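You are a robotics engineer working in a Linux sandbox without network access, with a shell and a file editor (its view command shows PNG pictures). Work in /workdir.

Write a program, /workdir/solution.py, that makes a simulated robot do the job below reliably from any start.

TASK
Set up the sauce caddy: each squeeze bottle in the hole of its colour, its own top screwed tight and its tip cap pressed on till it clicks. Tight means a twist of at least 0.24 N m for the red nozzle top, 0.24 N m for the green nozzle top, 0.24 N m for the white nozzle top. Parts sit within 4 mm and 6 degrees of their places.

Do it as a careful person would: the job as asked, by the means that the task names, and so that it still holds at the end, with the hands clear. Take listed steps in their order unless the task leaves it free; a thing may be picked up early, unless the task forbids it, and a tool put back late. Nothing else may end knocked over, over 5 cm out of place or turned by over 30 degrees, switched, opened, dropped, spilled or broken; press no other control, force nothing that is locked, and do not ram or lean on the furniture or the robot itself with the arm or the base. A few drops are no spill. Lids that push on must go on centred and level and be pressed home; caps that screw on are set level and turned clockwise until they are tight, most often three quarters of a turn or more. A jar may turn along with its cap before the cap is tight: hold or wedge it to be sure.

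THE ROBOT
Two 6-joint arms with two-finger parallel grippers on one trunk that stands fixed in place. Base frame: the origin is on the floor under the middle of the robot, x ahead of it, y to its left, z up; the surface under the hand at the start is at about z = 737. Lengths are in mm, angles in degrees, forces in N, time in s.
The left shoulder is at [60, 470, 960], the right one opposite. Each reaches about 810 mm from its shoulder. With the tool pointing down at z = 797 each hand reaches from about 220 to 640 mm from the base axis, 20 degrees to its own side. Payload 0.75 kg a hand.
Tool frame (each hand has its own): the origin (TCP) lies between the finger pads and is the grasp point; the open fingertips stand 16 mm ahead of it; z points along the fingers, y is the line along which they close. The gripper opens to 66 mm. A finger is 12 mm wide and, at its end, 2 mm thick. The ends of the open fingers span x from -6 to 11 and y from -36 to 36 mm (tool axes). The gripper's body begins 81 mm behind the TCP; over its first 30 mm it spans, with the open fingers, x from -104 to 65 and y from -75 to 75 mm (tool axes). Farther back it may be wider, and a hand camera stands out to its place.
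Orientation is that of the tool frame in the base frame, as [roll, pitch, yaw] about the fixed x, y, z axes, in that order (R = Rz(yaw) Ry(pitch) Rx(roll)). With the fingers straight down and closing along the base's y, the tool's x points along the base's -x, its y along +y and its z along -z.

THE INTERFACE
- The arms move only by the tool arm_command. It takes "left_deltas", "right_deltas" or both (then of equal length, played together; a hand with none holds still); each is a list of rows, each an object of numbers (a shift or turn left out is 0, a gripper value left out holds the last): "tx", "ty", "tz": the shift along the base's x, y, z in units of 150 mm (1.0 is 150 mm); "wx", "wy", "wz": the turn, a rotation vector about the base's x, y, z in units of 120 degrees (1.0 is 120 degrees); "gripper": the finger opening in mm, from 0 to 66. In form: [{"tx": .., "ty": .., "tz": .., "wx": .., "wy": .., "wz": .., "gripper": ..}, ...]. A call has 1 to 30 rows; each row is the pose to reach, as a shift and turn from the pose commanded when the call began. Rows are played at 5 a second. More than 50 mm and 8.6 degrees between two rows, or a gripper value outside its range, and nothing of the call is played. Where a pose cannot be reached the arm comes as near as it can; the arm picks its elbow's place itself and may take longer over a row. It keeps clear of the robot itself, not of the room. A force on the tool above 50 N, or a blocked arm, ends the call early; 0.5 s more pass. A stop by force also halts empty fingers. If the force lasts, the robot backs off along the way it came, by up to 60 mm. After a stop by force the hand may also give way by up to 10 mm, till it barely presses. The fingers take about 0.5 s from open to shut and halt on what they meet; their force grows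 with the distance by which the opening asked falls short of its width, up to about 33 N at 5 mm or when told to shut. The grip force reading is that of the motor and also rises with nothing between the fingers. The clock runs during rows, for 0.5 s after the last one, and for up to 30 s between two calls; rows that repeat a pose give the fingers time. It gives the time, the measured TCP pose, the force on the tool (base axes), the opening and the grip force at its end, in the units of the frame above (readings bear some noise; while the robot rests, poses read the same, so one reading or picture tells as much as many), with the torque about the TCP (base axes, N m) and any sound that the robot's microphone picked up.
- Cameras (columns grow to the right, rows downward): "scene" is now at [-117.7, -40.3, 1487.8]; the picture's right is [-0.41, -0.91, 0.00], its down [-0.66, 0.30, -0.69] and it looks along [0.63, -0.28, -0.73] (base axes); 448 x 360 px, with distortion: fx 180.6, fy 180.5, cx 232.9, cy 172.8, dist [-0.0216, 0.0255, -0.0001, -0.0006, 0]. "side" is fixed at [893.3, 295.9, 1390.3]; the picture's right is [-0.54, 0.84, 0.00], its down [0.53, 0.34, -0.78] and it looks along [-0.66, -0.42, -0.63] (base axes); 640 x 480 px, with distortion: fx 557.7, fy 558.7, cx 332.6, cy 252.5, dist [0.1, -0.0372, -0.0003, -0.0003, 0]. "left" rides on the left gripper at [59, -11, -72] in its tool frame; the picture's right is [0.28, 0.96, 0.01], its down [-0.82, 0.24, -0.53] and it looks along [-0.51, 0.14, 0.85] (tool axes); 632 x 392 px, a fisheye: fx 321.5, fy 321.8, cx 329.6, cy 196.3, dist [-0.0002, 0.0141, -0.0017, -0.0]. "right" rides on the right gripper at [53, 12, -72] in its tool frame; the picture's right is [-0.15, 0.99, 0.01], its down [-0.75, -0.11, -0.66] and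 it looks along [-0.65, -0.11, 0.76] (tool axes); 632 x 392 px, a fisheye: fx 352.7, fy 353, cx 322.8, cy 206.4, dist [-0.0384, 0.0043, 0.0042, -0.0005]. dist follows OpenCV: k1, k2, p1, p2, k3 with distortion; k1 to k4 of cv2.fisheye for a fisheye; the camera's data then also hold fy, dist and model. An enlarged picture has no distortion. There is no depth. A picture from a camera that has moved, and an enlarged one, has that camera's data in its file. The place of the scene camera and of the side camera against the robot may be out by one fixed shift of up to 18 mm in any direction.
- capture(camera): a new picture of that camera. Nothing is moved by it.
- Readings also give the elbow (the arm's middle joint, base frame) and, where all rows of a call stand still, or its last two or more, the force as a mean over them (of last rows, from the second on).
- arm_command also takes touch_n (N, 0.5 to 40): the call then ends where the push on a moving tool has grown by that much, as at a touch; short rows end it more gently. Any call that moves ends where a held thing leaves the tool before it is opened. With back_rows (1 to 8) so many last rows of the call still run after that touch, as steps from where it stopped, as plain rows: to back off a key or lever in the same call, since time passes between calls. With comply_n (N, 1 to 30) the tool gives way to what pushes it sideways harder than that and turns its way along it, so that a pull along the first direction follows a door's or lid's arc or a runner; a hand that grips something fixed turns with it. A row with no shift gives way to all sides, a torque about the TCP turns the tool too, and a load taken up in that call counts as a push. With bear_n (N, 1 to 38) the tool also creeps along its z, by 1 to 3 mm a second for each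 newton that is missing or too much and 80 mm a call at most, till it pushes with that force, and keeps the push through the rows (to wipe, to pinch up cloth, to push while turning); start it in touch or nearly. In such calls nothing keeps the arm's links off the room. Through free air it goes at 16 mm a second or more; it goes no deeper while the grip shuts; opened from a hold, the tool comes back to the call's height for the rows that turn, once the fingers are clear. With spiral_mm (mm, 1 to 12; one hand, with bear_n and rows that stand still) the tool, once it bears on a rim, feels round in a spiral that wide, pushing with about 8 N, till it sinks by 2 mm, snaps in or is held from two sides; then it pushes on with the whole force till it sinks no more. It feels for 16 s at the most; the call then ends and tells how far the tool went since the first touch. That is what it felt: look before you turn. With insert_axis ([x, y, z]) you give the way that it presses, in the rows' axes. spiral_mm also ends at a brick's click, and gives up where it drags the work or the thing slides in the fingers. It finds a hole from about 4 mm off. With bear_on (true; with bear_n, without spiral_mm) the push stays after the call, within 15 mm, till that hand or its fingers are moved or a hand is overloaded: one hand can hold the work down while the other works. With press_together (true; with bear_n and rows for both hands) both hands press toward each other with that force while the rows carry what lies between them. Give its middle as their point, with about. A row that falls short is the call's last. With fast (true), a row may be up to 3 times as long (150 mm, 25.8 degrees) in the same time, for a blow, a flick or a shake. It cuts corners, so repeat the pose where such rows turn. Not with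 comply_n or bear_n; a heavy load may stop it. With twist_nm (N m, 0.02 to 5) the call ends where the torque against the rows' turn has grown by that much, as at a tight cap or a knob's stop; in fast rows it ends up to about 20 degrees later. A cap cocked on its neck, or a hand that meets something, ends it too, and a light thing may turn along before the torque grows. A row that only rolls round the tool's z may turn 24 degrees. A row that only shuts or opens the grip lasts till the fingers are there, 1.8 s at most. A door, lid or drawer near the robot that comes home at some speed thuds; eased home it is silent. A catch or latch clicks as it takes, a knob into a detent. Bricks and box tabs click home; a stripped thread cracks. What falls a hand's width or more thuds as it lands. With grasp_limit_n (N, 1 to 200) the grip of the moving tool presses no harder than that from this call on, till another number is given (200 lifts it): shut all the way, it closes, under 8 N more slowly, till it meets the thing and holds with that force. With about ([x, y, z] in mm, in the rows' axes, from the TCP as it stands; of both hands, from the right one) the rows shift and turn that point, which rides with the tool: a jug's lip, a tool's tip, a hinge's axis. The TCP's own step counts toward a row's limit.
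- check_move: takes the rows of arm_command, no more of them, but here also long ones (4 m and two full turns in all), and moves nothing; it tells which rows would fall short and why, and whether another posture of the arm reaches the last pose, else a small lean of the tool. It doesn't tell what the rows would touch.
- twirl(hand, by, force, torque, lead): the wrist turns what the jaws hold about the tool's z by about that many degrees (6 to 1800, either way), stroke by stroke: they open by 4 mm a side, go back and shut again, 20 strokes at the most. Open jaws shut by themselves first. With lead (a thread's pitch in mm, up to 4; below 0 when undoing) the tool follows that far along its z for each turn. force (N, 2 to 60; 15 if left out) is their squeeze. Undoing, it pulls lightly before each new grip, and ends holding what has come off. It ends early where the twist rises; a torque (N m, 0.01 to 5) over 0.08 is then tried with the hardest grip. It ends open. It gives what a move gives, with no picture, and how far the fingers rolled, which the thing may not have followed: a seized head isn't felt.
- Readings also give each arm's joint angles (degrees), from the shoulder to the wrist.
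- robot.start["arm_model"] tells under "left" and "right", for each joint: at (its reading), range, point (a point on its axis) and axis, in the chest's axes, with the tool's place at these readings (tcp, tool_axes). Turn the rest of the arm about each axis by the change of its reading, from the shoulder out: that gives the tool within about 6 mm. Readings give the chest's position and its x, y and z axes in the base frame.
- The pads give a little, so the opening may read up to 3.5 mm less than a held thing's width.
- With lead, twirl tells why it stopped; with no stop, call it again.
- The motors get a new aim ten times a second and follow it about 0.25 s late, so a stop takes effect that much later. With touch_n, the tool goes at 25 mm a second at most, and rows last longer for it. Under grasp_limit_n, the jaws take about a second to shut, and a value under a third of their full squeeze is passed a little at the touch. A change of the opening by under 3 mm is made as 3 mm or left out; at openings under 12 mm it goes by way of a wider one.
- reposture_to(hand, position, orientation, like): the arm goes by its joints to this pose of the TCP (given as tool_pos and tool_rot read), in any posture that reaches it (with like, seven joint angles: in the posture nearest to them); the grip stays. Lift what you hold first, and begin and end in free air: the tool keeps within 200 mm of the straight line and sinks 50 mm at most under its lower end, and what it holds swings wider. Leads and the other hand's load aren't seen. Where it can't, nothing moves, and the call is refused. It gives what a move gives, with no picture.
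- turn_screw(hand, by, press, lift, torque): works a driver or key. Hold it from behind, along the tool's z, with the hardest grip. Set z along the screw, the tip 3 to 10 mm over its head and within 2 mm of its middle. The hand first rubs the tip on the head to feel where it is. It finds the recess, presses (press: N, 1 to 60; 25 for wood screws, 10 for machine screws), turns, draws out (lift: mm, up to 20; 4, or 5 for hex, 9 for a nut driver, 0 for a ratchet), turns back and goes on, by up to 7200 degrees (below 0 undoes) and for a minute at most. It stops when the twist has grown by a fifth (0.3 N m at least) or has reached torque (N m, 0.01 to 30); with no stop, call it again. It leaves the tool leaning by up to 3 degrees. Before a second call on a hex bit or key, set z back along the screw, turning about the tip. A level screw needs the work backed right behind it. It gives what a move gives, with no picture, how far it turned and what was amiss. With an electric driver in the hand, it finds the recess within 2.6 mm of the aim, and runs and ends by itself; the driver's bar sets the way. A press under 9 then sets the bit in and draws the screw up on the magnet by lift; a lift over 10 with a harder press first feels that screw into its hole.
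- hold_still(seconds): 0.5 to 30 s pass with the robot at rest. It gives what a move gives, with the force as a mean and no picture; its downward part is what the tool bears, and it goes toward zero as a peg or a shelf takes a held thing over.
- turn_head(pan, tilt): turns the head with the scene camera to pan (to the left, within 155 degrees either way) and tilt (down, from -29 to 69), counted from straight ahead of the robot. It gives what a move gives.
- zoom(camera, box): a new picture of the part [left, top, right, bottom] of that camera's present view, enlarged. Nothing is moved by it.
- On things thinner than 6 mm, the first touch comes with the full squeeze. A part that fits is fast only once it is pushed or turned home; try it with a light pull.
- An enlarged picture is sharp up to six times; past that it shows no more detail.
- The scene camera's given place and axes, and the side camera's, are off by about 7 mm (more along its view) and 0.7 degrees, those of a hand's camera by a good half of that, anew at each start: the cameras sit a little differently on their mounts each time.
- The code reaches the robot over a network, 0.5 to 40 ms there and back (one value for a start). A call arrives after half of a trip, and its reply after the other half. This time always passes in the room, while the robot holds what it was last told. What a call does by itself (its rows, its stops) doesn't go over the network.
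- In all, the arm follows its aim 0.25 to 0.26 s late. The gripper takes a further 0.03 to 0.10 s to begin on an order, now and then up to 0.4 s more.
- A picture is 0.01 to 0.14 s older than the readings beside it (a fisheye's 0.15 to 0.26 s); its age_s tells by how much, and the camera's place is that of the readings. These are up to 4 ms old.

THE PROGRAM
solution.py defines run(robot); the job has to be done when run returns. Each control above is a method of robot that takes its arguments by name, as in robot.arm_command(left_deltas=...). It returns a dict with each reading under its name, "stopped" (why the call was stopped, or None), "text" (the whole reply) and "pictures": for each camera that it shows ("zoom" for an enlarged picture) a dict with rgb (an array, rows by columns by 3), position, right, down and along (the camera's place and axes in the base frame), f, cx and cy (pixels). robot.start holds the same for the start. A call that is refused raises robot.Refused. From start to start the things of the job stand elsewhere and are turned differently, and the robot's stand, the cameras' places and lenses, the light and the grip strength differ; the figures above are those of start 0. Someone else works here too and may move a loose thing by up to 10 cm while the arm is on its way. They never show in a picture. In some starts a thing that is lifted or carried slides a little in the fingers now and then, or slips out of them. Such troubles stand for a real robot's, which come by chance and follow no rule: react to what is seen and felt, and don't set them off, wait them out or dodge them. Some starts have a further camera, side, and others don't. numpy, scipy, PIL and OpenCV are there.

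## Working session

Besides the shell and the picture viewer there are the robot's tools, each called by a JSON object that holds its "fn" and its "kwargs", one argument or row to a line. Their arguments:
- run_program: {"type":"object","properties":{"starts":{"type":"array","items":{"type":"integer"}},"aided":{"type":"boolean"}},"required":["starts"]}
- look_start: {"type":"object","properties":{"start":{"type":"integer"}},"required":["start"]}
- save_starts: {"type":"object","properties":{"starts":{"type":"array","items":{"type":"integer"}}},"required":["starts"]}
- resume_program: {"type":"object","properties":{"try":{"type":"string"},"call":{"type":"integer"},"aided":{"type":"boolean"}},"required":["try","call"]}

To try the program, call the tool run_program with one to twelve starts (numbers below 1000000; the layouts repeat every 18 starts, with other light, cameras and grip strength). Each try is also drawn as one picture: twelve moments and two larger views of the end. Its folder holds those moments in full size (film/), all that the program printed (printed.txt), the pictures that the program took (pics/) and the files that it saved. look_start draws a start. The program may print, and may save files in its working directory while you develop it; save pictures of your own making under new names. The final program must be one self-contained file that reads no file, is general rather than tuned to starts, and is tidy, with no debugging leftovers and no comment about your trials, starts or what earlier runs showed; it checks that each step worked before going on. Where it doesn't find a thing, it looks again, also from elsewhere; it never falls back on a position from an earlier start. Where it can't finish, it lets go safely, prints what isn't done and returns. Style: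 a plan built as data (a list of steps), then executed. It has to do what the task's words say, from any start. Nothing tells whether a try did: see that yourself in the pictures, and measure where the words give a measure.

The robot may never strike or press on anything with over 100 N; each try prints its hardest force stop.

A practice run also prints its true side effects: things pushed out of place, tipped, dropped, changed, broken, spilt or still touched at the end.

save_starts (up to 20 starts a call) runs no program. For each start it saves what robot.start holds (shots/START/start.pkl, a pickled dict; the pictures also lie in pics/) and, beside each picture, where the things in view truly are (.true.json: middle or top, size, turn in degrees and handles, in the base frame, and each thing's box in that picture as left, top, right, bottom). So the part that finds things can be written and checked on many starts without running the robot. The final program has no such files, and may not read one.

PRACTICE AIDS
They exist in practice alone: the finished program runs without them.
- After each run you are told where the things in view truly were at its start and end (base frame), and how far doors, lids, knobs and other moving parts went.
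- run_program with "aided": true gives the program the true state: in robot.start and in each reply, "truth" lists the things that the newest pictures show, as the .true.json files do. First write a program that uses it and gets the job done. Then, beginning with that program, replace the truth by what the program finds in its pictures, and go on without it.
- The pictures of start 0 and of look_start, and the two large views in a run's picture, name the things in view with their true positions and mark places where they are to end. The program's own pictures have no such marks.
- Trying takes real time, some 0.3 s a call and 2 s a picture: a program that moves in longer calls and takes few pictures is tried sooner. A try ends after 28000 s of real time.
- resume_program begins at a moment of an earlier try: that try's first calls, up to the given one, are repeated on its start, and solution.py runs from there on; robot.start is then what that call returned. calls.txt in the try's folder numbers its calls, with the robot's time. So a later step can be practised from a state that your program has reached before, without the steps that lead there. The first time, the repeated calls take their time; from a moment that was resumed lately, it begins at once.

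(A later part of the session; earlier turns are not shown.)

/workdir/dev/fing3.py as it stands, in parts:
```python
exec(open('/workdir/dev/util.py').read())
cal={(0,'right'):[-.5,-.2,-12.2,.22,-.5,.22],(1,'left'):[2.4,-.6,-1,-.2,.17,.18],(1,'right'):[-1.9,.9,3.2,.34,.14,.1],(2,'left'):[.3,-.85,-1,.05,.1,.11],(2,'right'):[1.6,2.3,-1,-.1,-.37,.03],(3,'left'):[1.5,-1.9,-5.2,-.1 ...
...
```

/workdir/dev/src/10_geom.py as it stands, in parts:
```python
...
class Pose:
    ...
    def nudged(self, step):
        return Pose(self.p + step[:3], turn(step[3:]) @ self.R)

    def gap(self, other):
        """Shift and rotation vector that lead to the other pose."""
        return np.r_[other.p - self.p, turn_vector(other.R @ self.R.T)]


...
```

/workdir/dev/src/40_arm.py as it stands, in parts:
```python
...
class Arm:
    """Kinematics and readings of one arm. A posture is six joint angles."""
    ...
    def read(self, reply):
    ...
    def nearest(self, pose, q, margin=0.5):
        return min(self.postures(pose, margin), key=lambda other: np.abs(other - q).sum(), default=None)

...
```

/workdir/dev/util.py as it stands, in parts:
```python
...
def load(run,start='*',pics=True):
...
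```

```bash
cd /workdir && cat dev/src/70_plan.py dev/src/dbg.py dev/xlib.py dev/e6.py
```

```text
# ---------------------------------------------------------------- room to move

class Solid:
    """A box, or a cylinder about z, between two corners in some frame."""

    def __init__(self, frame, low, high, round_=False):
        self.pose = frame @ Pose(np.add(low, high) / 2)
        self.half, self.round = np.abs(np.subtract(high, low)) / 2, round_

    def distance(self, points):
        local = np.abs((points - self.pose.p) @ self.pose.R)
        over = local - self.half
        if self.round:
            over[..., 0], over[..., 1] = np.hypot(local[..., 0], local[..., 1]) - self.half[0], -1e3
        return np.linalg.norm(np.maximum(over, 0), axis=-1) + np.minimum(over.max(-1), 0)


def skin(low, high, spacing):
    """Points all over the surface of a box."""
    grid = np.array(list(product(*[np.linspace(a, b, int((b - a) / spacing) + 2) for a, b in zip(low, high)])))
    return grid[((grid == low) | (grid == high)).any(1)]


class Planner(Rig):
    """Finds postures and ways that keep the arms clear of everything."""
    BODY = [((-42, -79, -118), (36, 79, -66)), ((-110, -32, -145), (-42, 32, -75)), ((36, -36, -118), (72, 36, -55)),
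            ((-44, -48, -230), (44, 48, -118))]
    FOREARM = (-36, -40, -30), (36, 40, 300)
    BODY_POINTS, FOREARM_POINTS = np.vstack([skin(*box, 30) for box in BODY]), skin(*FOREARM, 45)
    FINGER_POINTS = np.linspace(Rig.FINGER[:-4], Rig.FINGER[4:], 3).reshape(-1, 3)

    def __init__(self, robot):
        super().__init__(robot)
        self.fixtures = [Solid(Pose(), (-400, -800, 0), (140, 800, 845))]
        self.fixtures += [Solid(Pose(arm.shoulder), (-90, -90, -200), (90, 90, 50), True) for arm in self.arms]
        self.home = {arm: arm.postures(Pose([300, 430 * arm.sign, 1130], pointing(-10 * arm.sign, 0)))[0]
                     for arm in self.arms}

    def carried(self, thing, item):
        return thing is item or thing.parent is item or (isinstance(thing.parent, Thing)
                                                         and self.carried(thing.parent, item))

    def arm_solids(self, arm, q, opening):
        _, fore, tool = (Pose(*link) for link in arm.links(q))
        solids = [Solid(tool, *box) for box in self.BODY] + [Solid(fore, *self.FOREARM)]
        for near, side in product((0, 4, 8), ([1, 1, 1], [1, -1, 1])):
            corners = (self.FINGER[near:near + 8] + Y * opening / 2) * side
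            solids.append(Solid(tool, corners.min(0), corners.max(0)))
        return solids

    def obstacles(self, arm, without=()):
        """All that the arm could run into, but for some things (with what they carry) or the other arm."""
        solids = list(self.fixtures)
        for thing in self.things:
            if thing.known and not any(self.carried(thing, item) for item in (arm, *without)):
                solids += [Solid(self.pose(thing), *solid) for solid in thing.shape.solids]
        for other in self.arms:
            if other is not arm and other not in without:
                solids += self.arm_solids(other, self.posture(other), other.opening)
        return solids

    def load(self, arm):
        """Points on what the hand holds, in its own frame."""
        return np.vstack([np.zeros((0, 3))] + [(self.pose(arm).inv @ self.pose(thing))(thing.shape.hull)
                                               for thing in self.things if thing.known and self.carried(thing, arm)])

    def room(self, arm, postures, solids, opening=None, load=()):
        """For each posture, how near the arm and its load come to any of the solids."""
        finger = self.FINGER_POINTS + Y * (arm.opening if opening is None else opening) / 2
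        hand = np.vstack([self.BODY_POINTS, finger, finger * [1, -1, 1], np.reshape(load, (-1, 3))])
        _, fore, tool = arm.links(np.atleast_2d(postures))
        points = np.concatenate([local @ R.transpose(0, 2, 1) + p[:, None]
                                 for local, (p, R) in ((hand, tool), (self.FOREARM_POINTS, fore))], 1)
        least = np.full(len(points), 60.0)
        for solid in solids:
            near = solid.distance(tool[0] - 90 * tool[1][..., 2]) < 330
            near |= solid.distance(fore[0] + 150 * fore[1][..., 2]) < 230
            if near.any():
                least[near] = np.minimum(least[near], solid.distance(points[near]).min(1))
        return least

    def options(self, arm, pose, margin=6.0):
        """The usable postures for a pose, each with a measure of how awkward it is."""
        return [(q, max(0, 22 - abs(q[4])) + max(0, abs(q[3]) - 60) / 8 + max(0, abs(q[5]) - 100) / 15
                 + max(0, 34 - q[2]) / 2)
                for q in arm.postures(pose, margin) if abs(q[3]) < 110 and abs(q[4]) > 10]

    def route(self, arm, goal, wanted=30.0):
        """Postures on a way to the goal that keeps `wanted` clear, or as nearly as its ends allow."""
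        start, solids, load = self.posture(arm), self.obstacles(arm), self.load(arm)
        ends = self.room(arm, [start, goal], solids, load=load)
        rise, rng = np.array([0, -1, 0, 0, 1, 0]), np.random.default_rng(0)
        ways = [[start + a * rise, goal + b * rise]
                for a, b in sorted(product((0, 7, 15, 25), repeat=2), key=sum)]
        ways += [[start + a * rise, self.home[arm], goal + b * rise] for a, b in product((0, 10, 25), repeat=2)]
        ways += [[q + rng.normal(size=6) * [10, 8, 12, 10, 15, 15] + 12 * rise for q in (start, goal)]
                 for _ in range(60)]
        best = -math.inf, None
        for vias in ways:
            path = [start]
            for q in [np.clip(q, arm.LOW + 15, arm.HIGH - 15) if np.abs(q - start).max() * np.abs(q - goal).max() > 0
                      else q for q in vias] + [goal]:
                count = math.ceil(np.abs((q - path[-1]) / [2.5, 2.5, 3.5, 6, 6, 7]).max())
                path += list(np.linspace(path[-1], q, count + 1)[1:])
            tcp = arm.links(path)[2][0]
            needed = np.minimum(wanted, np.minimum(*[end - 3 + 0.15 * np.linalg.norm(tcp - tcp[i], axis=1)
                                                     for end, i in zip(ends, (0, -1))]))
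            spare = (self.room(arm, path, solids, load=load) - needed).min()
            best = max(best, (spare, path), key=lambda item: item[0])
            if spare >= 0:
                break
        if best[0] < -0.4 * wanted:
            raise Trouble(f"the {arm.side} arm finds no clear way")
        return best[1][1:] or [goal]

    def travel(self, arm, goal):
        reply = self.follow(arm, self.route(arm, goal))
        if np.abs(self.posture(arm) - goal).max() > 12 and not reply["stopped"]:
            q = goal - self.error(arm)
            reply = self.call("reposture_to", hand=arm.side, position=list(arm.tool(q).p),
                              orientation=to_angles(arm.tool(q).R), like=list(np.insert(q * arm.signs, 2, 0)))
            arm.lead = np.zeros(6)
        if reply["stopped"] or norm(self.pose(arm).p - arm.tool(goal).p) > 25:
            raise Trouble(f"the {arm.side} arm was held up on its way")

    def park(self, arm):
        if np.abs(self.posture(arm) - self.home[arm]).max() > 8:
            self.travel(arm, self.home[arm])

    def choose(self, arm, candidates, solids, opening, least=3.0, load=()):
        """Of (cost, poses in a row) the cheapest that can be passed with room to spare: (cost, postures) or None."""
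        ranked = []
        for cost, poses in candidates:
            for q, awkward in self.options(arm, poses[0]):
                ranked.append((cost + awkward, q, poses))
        best = None
        for cost, q, poses in sorted(ranked, key=lambda item: item[0]):
            if best and cost >= best[0]:
                break
            row = [q]
            for pose in poses[1:]:
                row.append(arm.nearest(pose, row[-1], 5))
                if row[-1] is None or np.abs(row[-1] - row[-2]).max() > 50:
                    break
            else:
                between = np.linspace(row[:-1] or row, row[1:] or row, 4).reshape(-1, 6)
                room = self.room(arm, between, solids, opening, load).min()
                cost += max(0, least + 12 - room) * 1.5
                if room >= least and (not best or cost < best[0]):
                    best = cost, row
        return best


# ---- dev only
import pickle, time
np.set_printoptions(precision=2, suppress=True, linewidth=200)
class Logged:
    def __init__(s, robot):
        s.robot, s.start, s.Refused = robot, robot.start, robot.Refused; s.state = {}; s.truth = {}; s.n = 0; s.rec('start', {}, robot.start)
    def rec(s, name, kw, r):
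        s.state.update({k: v for k, v in r.items() if k.startswith(('left', 'right', 'time'))})
        s.truth.update({t['name']: t for t in r.get('truth') or []}); s.last_truth = {t['name']: t for t in r.get('truth') or []}
        d = {k: v for k, v in r.items() if k != 'pictures'}
        d['pictures'] = {c: {k: (cv2.imencode('.png', v[..., ::-1])[1] if k == 'rgb' else v) for k, v in p.items()} for c, p in r.get('pictures', {}).items()}
        d['state'] = dict(s.state)
        with open('log.pkl', 'ab') as f: pickle.dump((name, kw, d), f)
    def __getattr__(s, name):
        def f(**kw):
            s.n += 1; r = getattr(s.robot, name)(**kw); s.rec(name, kw, r)
            ex = [l for l in r['text'].split('\n') if l and not l.startswith(('left_', 'right_', 'chest', 'head', 'time_s', 'left joints', 'right joints'))] if name not in ('zoom', 'capture') else []
            if r.get('stopped') or ex: LOG('  #%d' % s.n, name, r.get('stopped'), ex)
            return r
        return f
def LOG(*a):
    with open('log.txt', 'a') as f: print(*a, file=f)
_locate, _observe, _measure = locate, Belief.observe, Rig.measure
DBG = {}
def locate(*a):
    DBG['args'] = a; DBG['fit'] = _locate(*a); return DBG['fit']
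def observe(s, *a):
    DBG['surprise'] = _observe(s, *a); return DBG['surprise']
Belief.observe = observe
def measure(s, view, shape, colour, where, *a, **k):
    DBG['surprise'] = -1; t0 = time.process_time(); r = _measure(s, view, shape, colour, where, *a, **k); f = DBG['fit']; guess = DBG['args'][3]
    DBG['k'] = DBG.get('k', 0) + 1; nm = next((t.name for t in s.things if t.shape is shape and t.colour == colour), type(shape).__name__)
    im = np.ascontiguousarray(view.rgb[..., ::-1]); im[cv2.morphologyEx(view.blocked, cv2.MORPH_GRADIENT, np.ones((2, 2))) > 0] = 255, 0, 255
    for pose, col, rad in ((guess, (255, 100, 0), 6), (f.pose, (0, 255, 255) if r else (0, 0, 255), 10)):
        px = view.trace(shape.contour(pose, view.eye), DBG['args'][5])[1]
        for u in px[view.shows(px)]: cv2.circle(im, (int(u[0] * 8), int(u[1] * 8)), rad, col, -1, cv2.LINE_AA, 3)
    txt = 'v%03d #%d %s %s %s %.2f n%d s%.1f' % (DBG['k'], s.robot.n, view.arm.side if view.arm else 'scene', nm, 'ok' if r else 'FAIL', f.score, f.count, DBG['surprise'])
    cv2.putText(im, txt, (4, 20), 0, .6, (0, 0, 0), 4); cv2.putText(im, txt, (4, 20), 0, .6, (255, 255, 0), 1); cv2.imwrite('v%03d.jpg' % DBG['k'], im)
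    with open('fits.pkl', 'ab') as fh:
        pickle.dump(dict(k=DBG['k'], n=s.robot.n, name=nm, colour=colour, cam=(view.pose.p, view.pose.R), guess=(guess.p, guess.R), fit=(f.pose.p, f.pose.R), doubt=DBG['args'][4], score=f.score, ok=bool(r),
                         blocked=cv2.imencode('.png', view.blocked)[1], covers=[(next((n for n, v in globals().items() if v is sh), None), p.p, p.R) for sh, p in DBG['args'][5]], turns=DBG['args'][6],
                         shape=next((n for n, v in globals().items() if v is shape), None)), fh)
    LOG('   ', txt, 'moved', centred(shape, guess).gap(centred(shape, f.pose)).round(1), 'd%.0f' % norm(f.pose(shape.middle) - view.eye), '%.1fs' % (time.process_time() - t0))
    return r
Rig.measure = measure

NAMES={'bottle':('%s squeeze bottle',BOTTLE),'top':('%s nozzle top',TOP),'cap':('%s tip cap',CAP)}
def from_truth(t,shape):
    c=np.array(t['centre'],float)
    R=rz(t['yaw'])@ry(90) if shape is CAP else rz(t['yaw'])
    return Pose(c-R@[0,0,t['size'][2]/2],R)
def setup(robot):
    rig=Planner(Logged(robot)); T={}
    for c in('red','green','white'):
        for k,(n,sh) in NAMES.items(): T[c,k]=Thing(n%c,sh,c)
    T['caddy']=Thing('wooden sauce caddy',CADDY); rig.things=list(T.values())
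    for t in rig.things:
        if t.name in rig.robot.truth: rig.place(t,from_truth(rig.robot.truth[t.name],t.shape),3,1.5,.6)
    b=rig.robot.truth['yellow drying board']; B=Pose(np.array(b['centre'])+[0,0,5],rz(b['yaw'])); rig.board=B
    rig.fixtures+=[Solid(B,(-2000,-210,-100),(2000,1000,-10)),Solid(B,(-420,-150,-50),(420,150,-2)),Solid(B@Pose([0,172,-10],axis_turn(1,2,-20)),(-340,0,0),(340,200,300))]
    return rig,T
def jmove(rig,arm,pose,q=None,**kw):
    q0=rig.posture(arm); q=arm.nearest(pose,q0) if q is None else q
    n=int(max(np.abs(q-q0).max()/5,norm(arm.tool(q).p-arm.tool(q0).p)/30))+2; t=np.arange(1,n+1)/n; t=.5*t+.25*(1-np.cos(np.pi*t))
    return rig.follow(arm,[q0+s*(q-q0) for s in t],**kw)
def show(rig,arm,tag=''):
    st=rig.robot.state; h=arm.side; P=rig.pose(arm)
    LOG(tag,'#%d'%rig.robot.n,h,'p',P.p.round(1),'z',P.axis.round(3),'F',st[h+'_force'],'T',st[h+'_torque'],'g',st[h+'_grip_width'],st[h+'_grip_force'])
def cal(rig,arm): LOG('cal',arm.side,rig.belief[arm,'error'],np.sqrt(np.diag(rig.belief.cov))[rig.belief.slots[arm,'error']],'mount',Pose().gap(rig.belief[arm,'mount']))

def calibrate(rig,T):
    for arm in rig.arms: jmove(rig,arm,None,rig.home[arm])
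    for arm in rig.arms:
        rig.travel(arm,arm.postures(Pose([330,300*arm.sign,1020],pointing(0,0)))[0]); rig.grip(arm,40); rig.sight_fingers(arm); rig.grip(arm,66)
        c=rig.pose(T['caddy'])(CADDY.middle); az=heading(c-arm.shoulder)
        for daz,roll in[(0,180),(-35,-80),(35,80)]:
            cands=[]
            for tilt,d,far in product(range(10,70,10),(0,-15,15),(280,340)):
                R=pointing(az+daz+d,tilt,roll); cands.append((tilt/10+abs(d)/10+far/100,[Pose(c-R@(arm.mount.p+far*unit([-.4,0,1])),R)]))
            b=rig.choose(arm,cands,rig.obstacles(arm),66,45)
            if b: rig.travel(arm,b[1][0]); rig.sight(arm,T['caddy'])
        cal(rig,arm); rig.park(arm)
def err(rig,thing,tag=''):
    t=rig.robot.last_truth.get(thing.name); P=rig.pose(thing)
    LOG(tag,thing.name,'est',P(thing.shape.middle).round(1),'axis',P.axis.round(3),'true',t and (t['centre'],t['tilt'],t['yaw']))
def pick(rig,arm,thing,R,at,opening,force,back=60):
    G=lambda:Pose(rig.pose(thing)(at)-R@[1.5,0,0],R)
    rig.grip(arm,opening); rig.travel(arm,rig.options(arm,G()+(-back*R[:,2]))[0][0]); rig.sight(arm,thing); err(rig,thing,'pre')
    rig.settle(arm,G()+(-back*.6*R[:,2]),1.5,2); rig.glide(arm,G()+(-4*R[:,2])); LOG('gap',rig.pose(arm).gap(G())); rig.settle(arm,G(),1,3); LOG('gap',rig.pose(arm).gap(G()))
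    rig.grip(arm,0,grasp_limit_n=force); rig.grip(arm,0); show(rig,arm,'closed'); rig.hand_over(thing,arm,2,2)
def inhand(rig,thing): P=rig.belief[thing]; LOG('inhand',thing.name,'middle',P(thing.shape.middle),'axis',P.axis.round(3))
def tool_for(rig,thing,p,axis=Z):
    """tool pose that puts the held thing's origin at p with its axis along axis"""
    P=rig.pose(thing); return rig.pose(thing.parent).turned(swing(P.axis,axis),P.p)+(p-P.p)
def snap(rig,point,radius,name):
    for cam in('side','scene'):
        pic=rig.robot.start['pictures'].get(cam)
        if pic is None: continue
        v=View(pic) if cam=='side' else rig.head; u=v.project(point); h=max(radius*v.scale(point),v.size[0]/12)
        try: z=rig.robot.zoom(camera=cam,box=[int(x) for x in(u[0]-h,u[1]-h*.78,u[0]+h,u[1]+h*.78)])['pictures']['zoom']; cv2.imwrite('s_%s_%s.jpg'%(name,cam),z['rgb'][...,::-1]); return
        except Exception as e: LOG('snap',e)
def run(robot):
    rig,T=setup(robot); L,Rr=rig.arms; calibrate(rig,T); bot,top,cap=[T['green',k] for k in('bottle','top','cap')]
    z0=rig.pose(bot).p[2]; W=np.array([330,20,z0])
    pick(rig,L,bot,pointing(heading(rig.pose(bot).p-L.shoulder),0),[0,0,100],66,15,70); rig.sight(L,bot); inhand(rig,bot)
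    rig.glide(L,rig.pose(L)+[0,0,20]); rig.glide(L,tool_for(rig,bot,W+[0,0,15]),step=20); rig.sight(L,bot); inhand(rig,bot); err(rig,bot,'carried')
    rig.glide(L,tool_for(rig,bot,W-[0,0,3]),step=4); show(rig,L,'down'); rig.hand_over(bot,None,1,1); rig.grip(L,66); rig.glide(L,rig.pose(L)+[0,0,70],step=15)
    rig.place(bot,Pose(rig.pose(bot).p),2,2,.5); rig.sight(L,bot); err(rig,bot,'placed'); rig.glide(L,rig.pose(L)+[-20,50,40],step=15)
    R=pointing(heading(W-L.shoulder),78)
    pick(rig,L,bot,R,[0,0,66],66,20,70); rig.sight(L,bot); inhand(rig,bot); err(rig,bot,'held'); snap(rig,W+[0,40,100],170,'hold')
    pick(rig,Rr,top,pointing(heading(rig.pose(top).p-Rr.shoulder),0),[0,0,18],62,15,60)
    rig.glide(Rr,rig.pose(Rr)+[0,0,60],step=15); rig.sight(Rr,top); inhand(rig,top); err(rig,top,'lifted')
    neck=lambda h:rig.pose(bot)([0,0,132+h])
    az=heading(W-Rr.shoulder); rig.travel(Rr,rig.options(Rr,Pose(neck(80),pointing(az,0)))[0][0]); rig.sight(Rr,bot); rig.sight(Rr,top); inhand(rig,top); err(rig,bot,'above')
    rig.settle(Rr,tool_for(rig,top,neck(20),rig.pose(bot).axis),1,3); rig.sight(Rr,bot); rig.sight(Rr,top)
    rel=lambda:(rig.pose(bot).inv@rig.pose(top))
    for h in(8,3,0,-3,-6,-9,-12,-15):
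        rig.glide(Rr,tool_for(rig,top,neck(h),rig.pose(bot).axis),step=4); LOG('h',h,'rel',rel().p,rel().axis.round(3)); show(rig,Rr)
        if rel().p[2]-132>h+4: break
    rig.sight(Rr,top); rig.sight(Rr,bot); LOG('rel',rel().p,rel().axis.round(3)); err(rig,top,'set'); err(rig,bot); snap(rig,W+[0,0,130],100,'set')
    for k in range(8):
        rig.call('twirl',hand='right',by=90,force=20,torque=.35,lead=3); show(rig,Rr,'twirled'); show(rig,L); snap(rig,W+[0,0,130],100,'tw%d'%k); err(rig,top); err(rig,bot)
```

View /workdir/start0/pics/000_side.png

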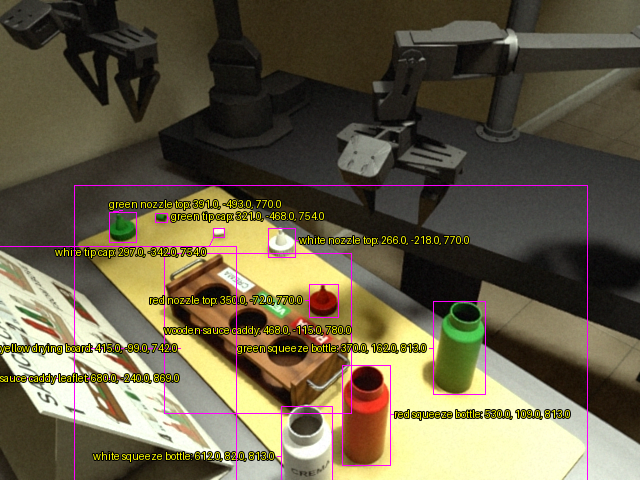

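```bash
cd /workdir && cat dev/util.py dev/mock.py; cat runs/010_start0/log.txt | head -60; cat runs/010_start0/calls.txt | cut -c1-200 | head -60
```

```text
import pickle,sys,glob,time,os
from scipy.optimize import least_squares
for _f in sorted(glob.glob('/workdir/dev/src/[1-8][0-9]_*.py')): exec(compile(open(_f).read(),_f,'exec'))
np.set_printoptions(precision=2,suppress=True,linewidth=200)
def load(run,start='*',pics=True):
    d=glob.glob(f'/workdir/runs/{int(run):03d}_start{start}')[0]; out=[]
    with open(d+'/log.pkl','rb') as f:
        while True:
            try: n,kw,r=pickle.load(f)
            except EOFError: break
            if pics:
                for p in r.get('pictures',{}).values(): p['rgb']=cv2.imdecode(p['rgb'],1)[...,::-1].copy()
            out.append((n,kw,r))
    return out
SG={'left':np.array([-1,1,1,-1,1,-1.]),'right':np.ones(6)}
def rpose(st,h): return Pose(st[h+'_tool_pos'],from_angles(*st[h+'_tool_rot']))
def rq(st,h): return np.delete(np.array(st[h+'_joint angles']),2)*SG[h]
def tpose(truth,name):
    t=next(t for t in truth if t['name']==name); c=np.array(t['centre'])
    return Pose(c-[0,0,t['size'][2]/2],rz(t['yaw']))
def draw(v,shape,pose,im=None,col=(0,255,255),covers=(),r=8):
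    im=np.ascontiguousarray(v.rgb[...,::-1]) if im is None else im
    px=v.trace(shape.contour(pose,v.eye),covers)[1]
    for u in px[v.shows(px)]: cv2.circle(im,(int(round(u[0]*8)),int(round(u[1]*8))),r,col,-1,cv2.LINE_AA,3)
    return im
def label(im,s,y=16): cv2.putText(im,s,(4,y),0,.55,(0,0,0),3); cv2.putText(im,s,(4,y),0,.55,(255,255,0),1); return im
def sheet(ims,cols,w,out='/workdir/dev/m.png'):
    ims=[cv2.resize(a,(w,int(a.shape[0]*w/a.shape[1])),interpolation=cv2.INTER_AREA) for a in ims]; rows=[]
    for i in range(0,len(ims),cols):
        r=ims[i:i+cols]; c=np.zeros((max(a.shape[0] for a in r),w*cols,3),np.uint8)
        for j,a in enumerate(r): c[:a.shape[0],j*w:j*w+w]=a
        rows.append(c)
    cv2.imwrite(out,np.vstack(rows))
"""kinematic dry run: python3 dev/mock.py START  (no pictures; every sighting succeeds)"""
import sys,os,pickle,json,glob,numpy as np,time
s=int(sys.argv[1]); os.makedirs('/tmp/mock',exist_ok=True); src=open('/workdir/solution.py').read(); os.chdir('/tmp/mock')
for f in glob.glob('*'): os.remove(f)
G={}; exec(compile(src,'/workdir/solution.py','exec'),G); globals().update({k:v for k,v in G.items() if not k.startswith('__')})
st=pickle.load(open(f'/workdir/shots/{s}/start.pkl','rb')); T={}
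for f in glob.glob(f'/workdir/shots/{s}/pics/*.true.json'):
    d=json.load(open(f)); T.update({t['name']:t for t in (d if isinstance(d,list) else d.get('things',d))})
st['truth']=list(T.values())
class Fake:
    class Refused(Exception): pass
    def __init__(s): s.start=st; s.r={k:v for k,v in st.items() if k not in('pictures','truth')}; s.r['text']=''; s.r['stopped']=None; s.arms={h:Arm(h,st) for h in('left','right')}; s.q={h:a.q for h,a in s.arms.items()}
    def arm_command(s,**kw):
        for h,a in s.arms.items():
            P0=a.tool(s.q[h]); last=np.zeros(6); rows=kw.get(h+'_deltas',[]); assert len(rows)<=30
            for row in rows:
                d=np.array([row.get(k,0) for k in('tx','ty','tz','wx','wy','wz')])*np.repeat([150,120],3); g=P0.nudged(last).gap(P0.nudged(d)); last=d
                assert norm(g[:3])<=50 and (norm(g[3:])<=8.6 or norm(g[:3])<1e-6),g
                q=a.nearest(P0.nudged(d),s.q[h],0); s.q[h]=s.q[h] if q is None else q
                if 'gripper' in row: s.r[h+'_grip_width']=row['gripper']
            P=a.tool(s.q[h]); s.r[h+'_tool_pos']=list(P.p); s.r[h+'_tool_rot']=to_angles(P.R); s.r[h+'_joint angles']=list(np.insert(s.q[h]*a.signs,2,0))
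        return dict(s.r)
    def __getattr__(s,n): return lambda **kw: dict(s.r,pictures={'zoom':st['pictures']['scene']})
Arm.band=lambda s,q:np.zeros(6)
Rig.sight=lambda s,*a,**k:True; Rig.sight_fingers=lambda s,*a,**k:True; G['snap']=lambda *a:None
t=time.time(); G['run'](Fake()); print('done %.1fs'%(time.time()-t))
    v001 #5 left Fingers ok 0.92 n81 s1.5 moved [ 0.8 -1.5 -3.3 -0.4 -0.2 -0.2] d97 0.1s
    v002 #9 left wooden sauce caddy ok 0.77 n268 s1.0 moved [ 4.2  4.6 -2.5  2.1 -1.3 -1.7] d273 0.3s
  #11 arm_command None ['left hand out of reach, approached as far as the arm can: row 16 (row 16: the arm is stretched; short by 4.0 mm and 4.0 degrees)']
1 4.0 s arm_command
2 6.3 s arm_command
3 9.2 s arm_command
4 10.4 s arm_command
5 10.4 s zoom
6 11.7 s arm_command
7 18.3 s arm_command
8 21.8 s arm_command
9 21.9 s capture
10 28.7 s arm_command
11 32.4 s arm_command
12 33.7 s reposture_to
```

```bash
cd /workdir && cat > dev/a3.py <<'EOF'
exec(open('/workdir/dev/util.py').read())
import sys
run=int(sys.argv[1]); h=sys.argv[2]
L=load(run,pics=True)
st=L[0][2]; arm=Arm(h,st); cmd=arm.reading; qc=arm.q.copy()
for i,(n,kw,r) in enumerate(L[1:],1):
    if n in('zoom','capture'): continue
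    q0=arm.q.copy(); arm.read(r)
    rows=kw.get(h+'_deltas')
    if rows:
        d=np.array([rows[-1].get(k,0) for k in('tx','ty','tz','wx','wy','wz')])*np.repeat([150,120],3)
        cmd=cmd.nudged(d)
        q=arm.nearest(cmd,arm.q,0)
        print(i,n,len(rows),'t',r['time_s'],'d',d.round(1),'\n    gap',arm.reading.gap(cmd).round(1),'lead',None if q is None else (q-arm.q).round(2),'q',arm.q.round(1),'dq',(arm.q-q0).round(1), r['stopped'])
    elif n!='arm_command': print(i,n,kw, arm.q.round(1))
EOF
python3 dev/a3.py 10 left
```

```text
1 arm_command 17 t 4.0 d [-55.  387.5 155.9  -0.9  -0.6  -9.9] 
    gap [-5.   1.8 -7.8  1.1 -0.4 -0.3] lead [-0.75 -1.48  2.76  1.24 -1.55 -0.18] q [ -8.6 -19.7  95.1  -1.3 104.7   0.9] dq [ 47.1 -54.4  40.2  -1.3  13.3  56.4] None
3 arm_command 12 t 9.2 d [  30.6 -129.8 -126.2    1.9    1.1    9.7] 
    gap [ -0.2  -0.3 -13.3   1.3   0.8  -0. ] lead [-0.52  1.29  1.2   0.71 -1.18 -0.66] q [-32.3  -7.2 106.4   0.2  81.4 -32. ] dq [-23.8  12.6  11.2   1.5 -23.3 -32.9] None
4 arm_command 2 t 10.4 d [0. 0. 0. 0. 0. 0.] 
    gap [ -0.2  -0.2 -12.9   1.3   0.7  -0. ] lead [-0.49  1.21  1.2   0.7  -1.19 -0.6 ] q [-32.3  -7.2 106.4   0.2  81.4 -32.1] dq [-0.   0.1 -0.   0.   0.  -0.1] None
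6 arm_command 2 t 11.7 d [0. 0. 0. 0. 0. 0.] 
    gap [ -0.4   0.1 -12.5   1.2   0.7  -0. ] lead [-0.46  1.11  1.24  0.68 -1.17 -0.58] q [-32.4  -7.1 106.3   0.2  81.4 -32.1] dq [-0.   0.1 -0.   0.  -0.  -0. ] None
7 arm_command 30 t 18.3 d [  92.2 -215.2  -45.3   38.1  -27.5 -138.7] 
    gap [ 1.5 -5.5 -3.8 -1.3 -2.5 -0.7] lead [-0.6   0.21  1.64  4.07 -3.51 -3.83] q [-54.2  16.6  93.7  29.7  44.5  73.5] dq [-21.8  23.6 -12.7  29.4 -36.9 105.6] None
8 arm_command 15 t 21.8 d [ -49.1 -135.5  -25.2   27.2  -28.6  -60.6] 
    gap [ 0.4 -5.1 -2.2 -2.  -1.  -1.7] lead [ 0.3   0.21  1.24  3.81 -3.9  -3.27] q [-65.1  27.7  87.2  44.3  27.8 121.8] dq [-10.9  11.1  -6.5  14.6 -16.7  48.3] None
10 arm_command 30 t 28.7 d [ 56.8  33.4  37.1 -59.8  58.9 120.6] 
    gap [ 1.5 -0.3 -3.4 -0.1 -1.3  1.2] lead [-0.39 -0.41  1.69  1.68 -1.85 -1.97] q [-55.8  41.4  45.4   8.9  74.3  17.5] dq [   9.3   13.7  -41.7  -35.4   46.5 -104.3] None
11 arm_command 17 t 32.4 d [-17.3   5.5  39.7 -13.4  33.5  56.9] 
    gap [-0.8 -0.3  0.2  0.1  2.4  3.1] lead None q [-50.2  53.6  14.1 -11.1 100.7 -37.8] dq [  5.6  12.2 -31.3 -20.   26.4 -55.3] None
12 reposture_to {'hand': 'left', 'position': [np.float64(406.9553772132839), np.float64(-7.429098885257147), np.float64(1015.0836072623164)], 'orientation': [-161.5584014348255, 4.18754764696651, 168.7660087321726], 'like': [np.float64(50.05402534647695), np.float64(41.73940583826883), np.float64(0.0), np.float64(36.701595972534385), np.float64(11.734537010677357), np.float64(86.69910220518898), np.float64(38.99499758366412)]} [-50.2  45.2  35.6 -11.7  87.7 -38.9]
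```

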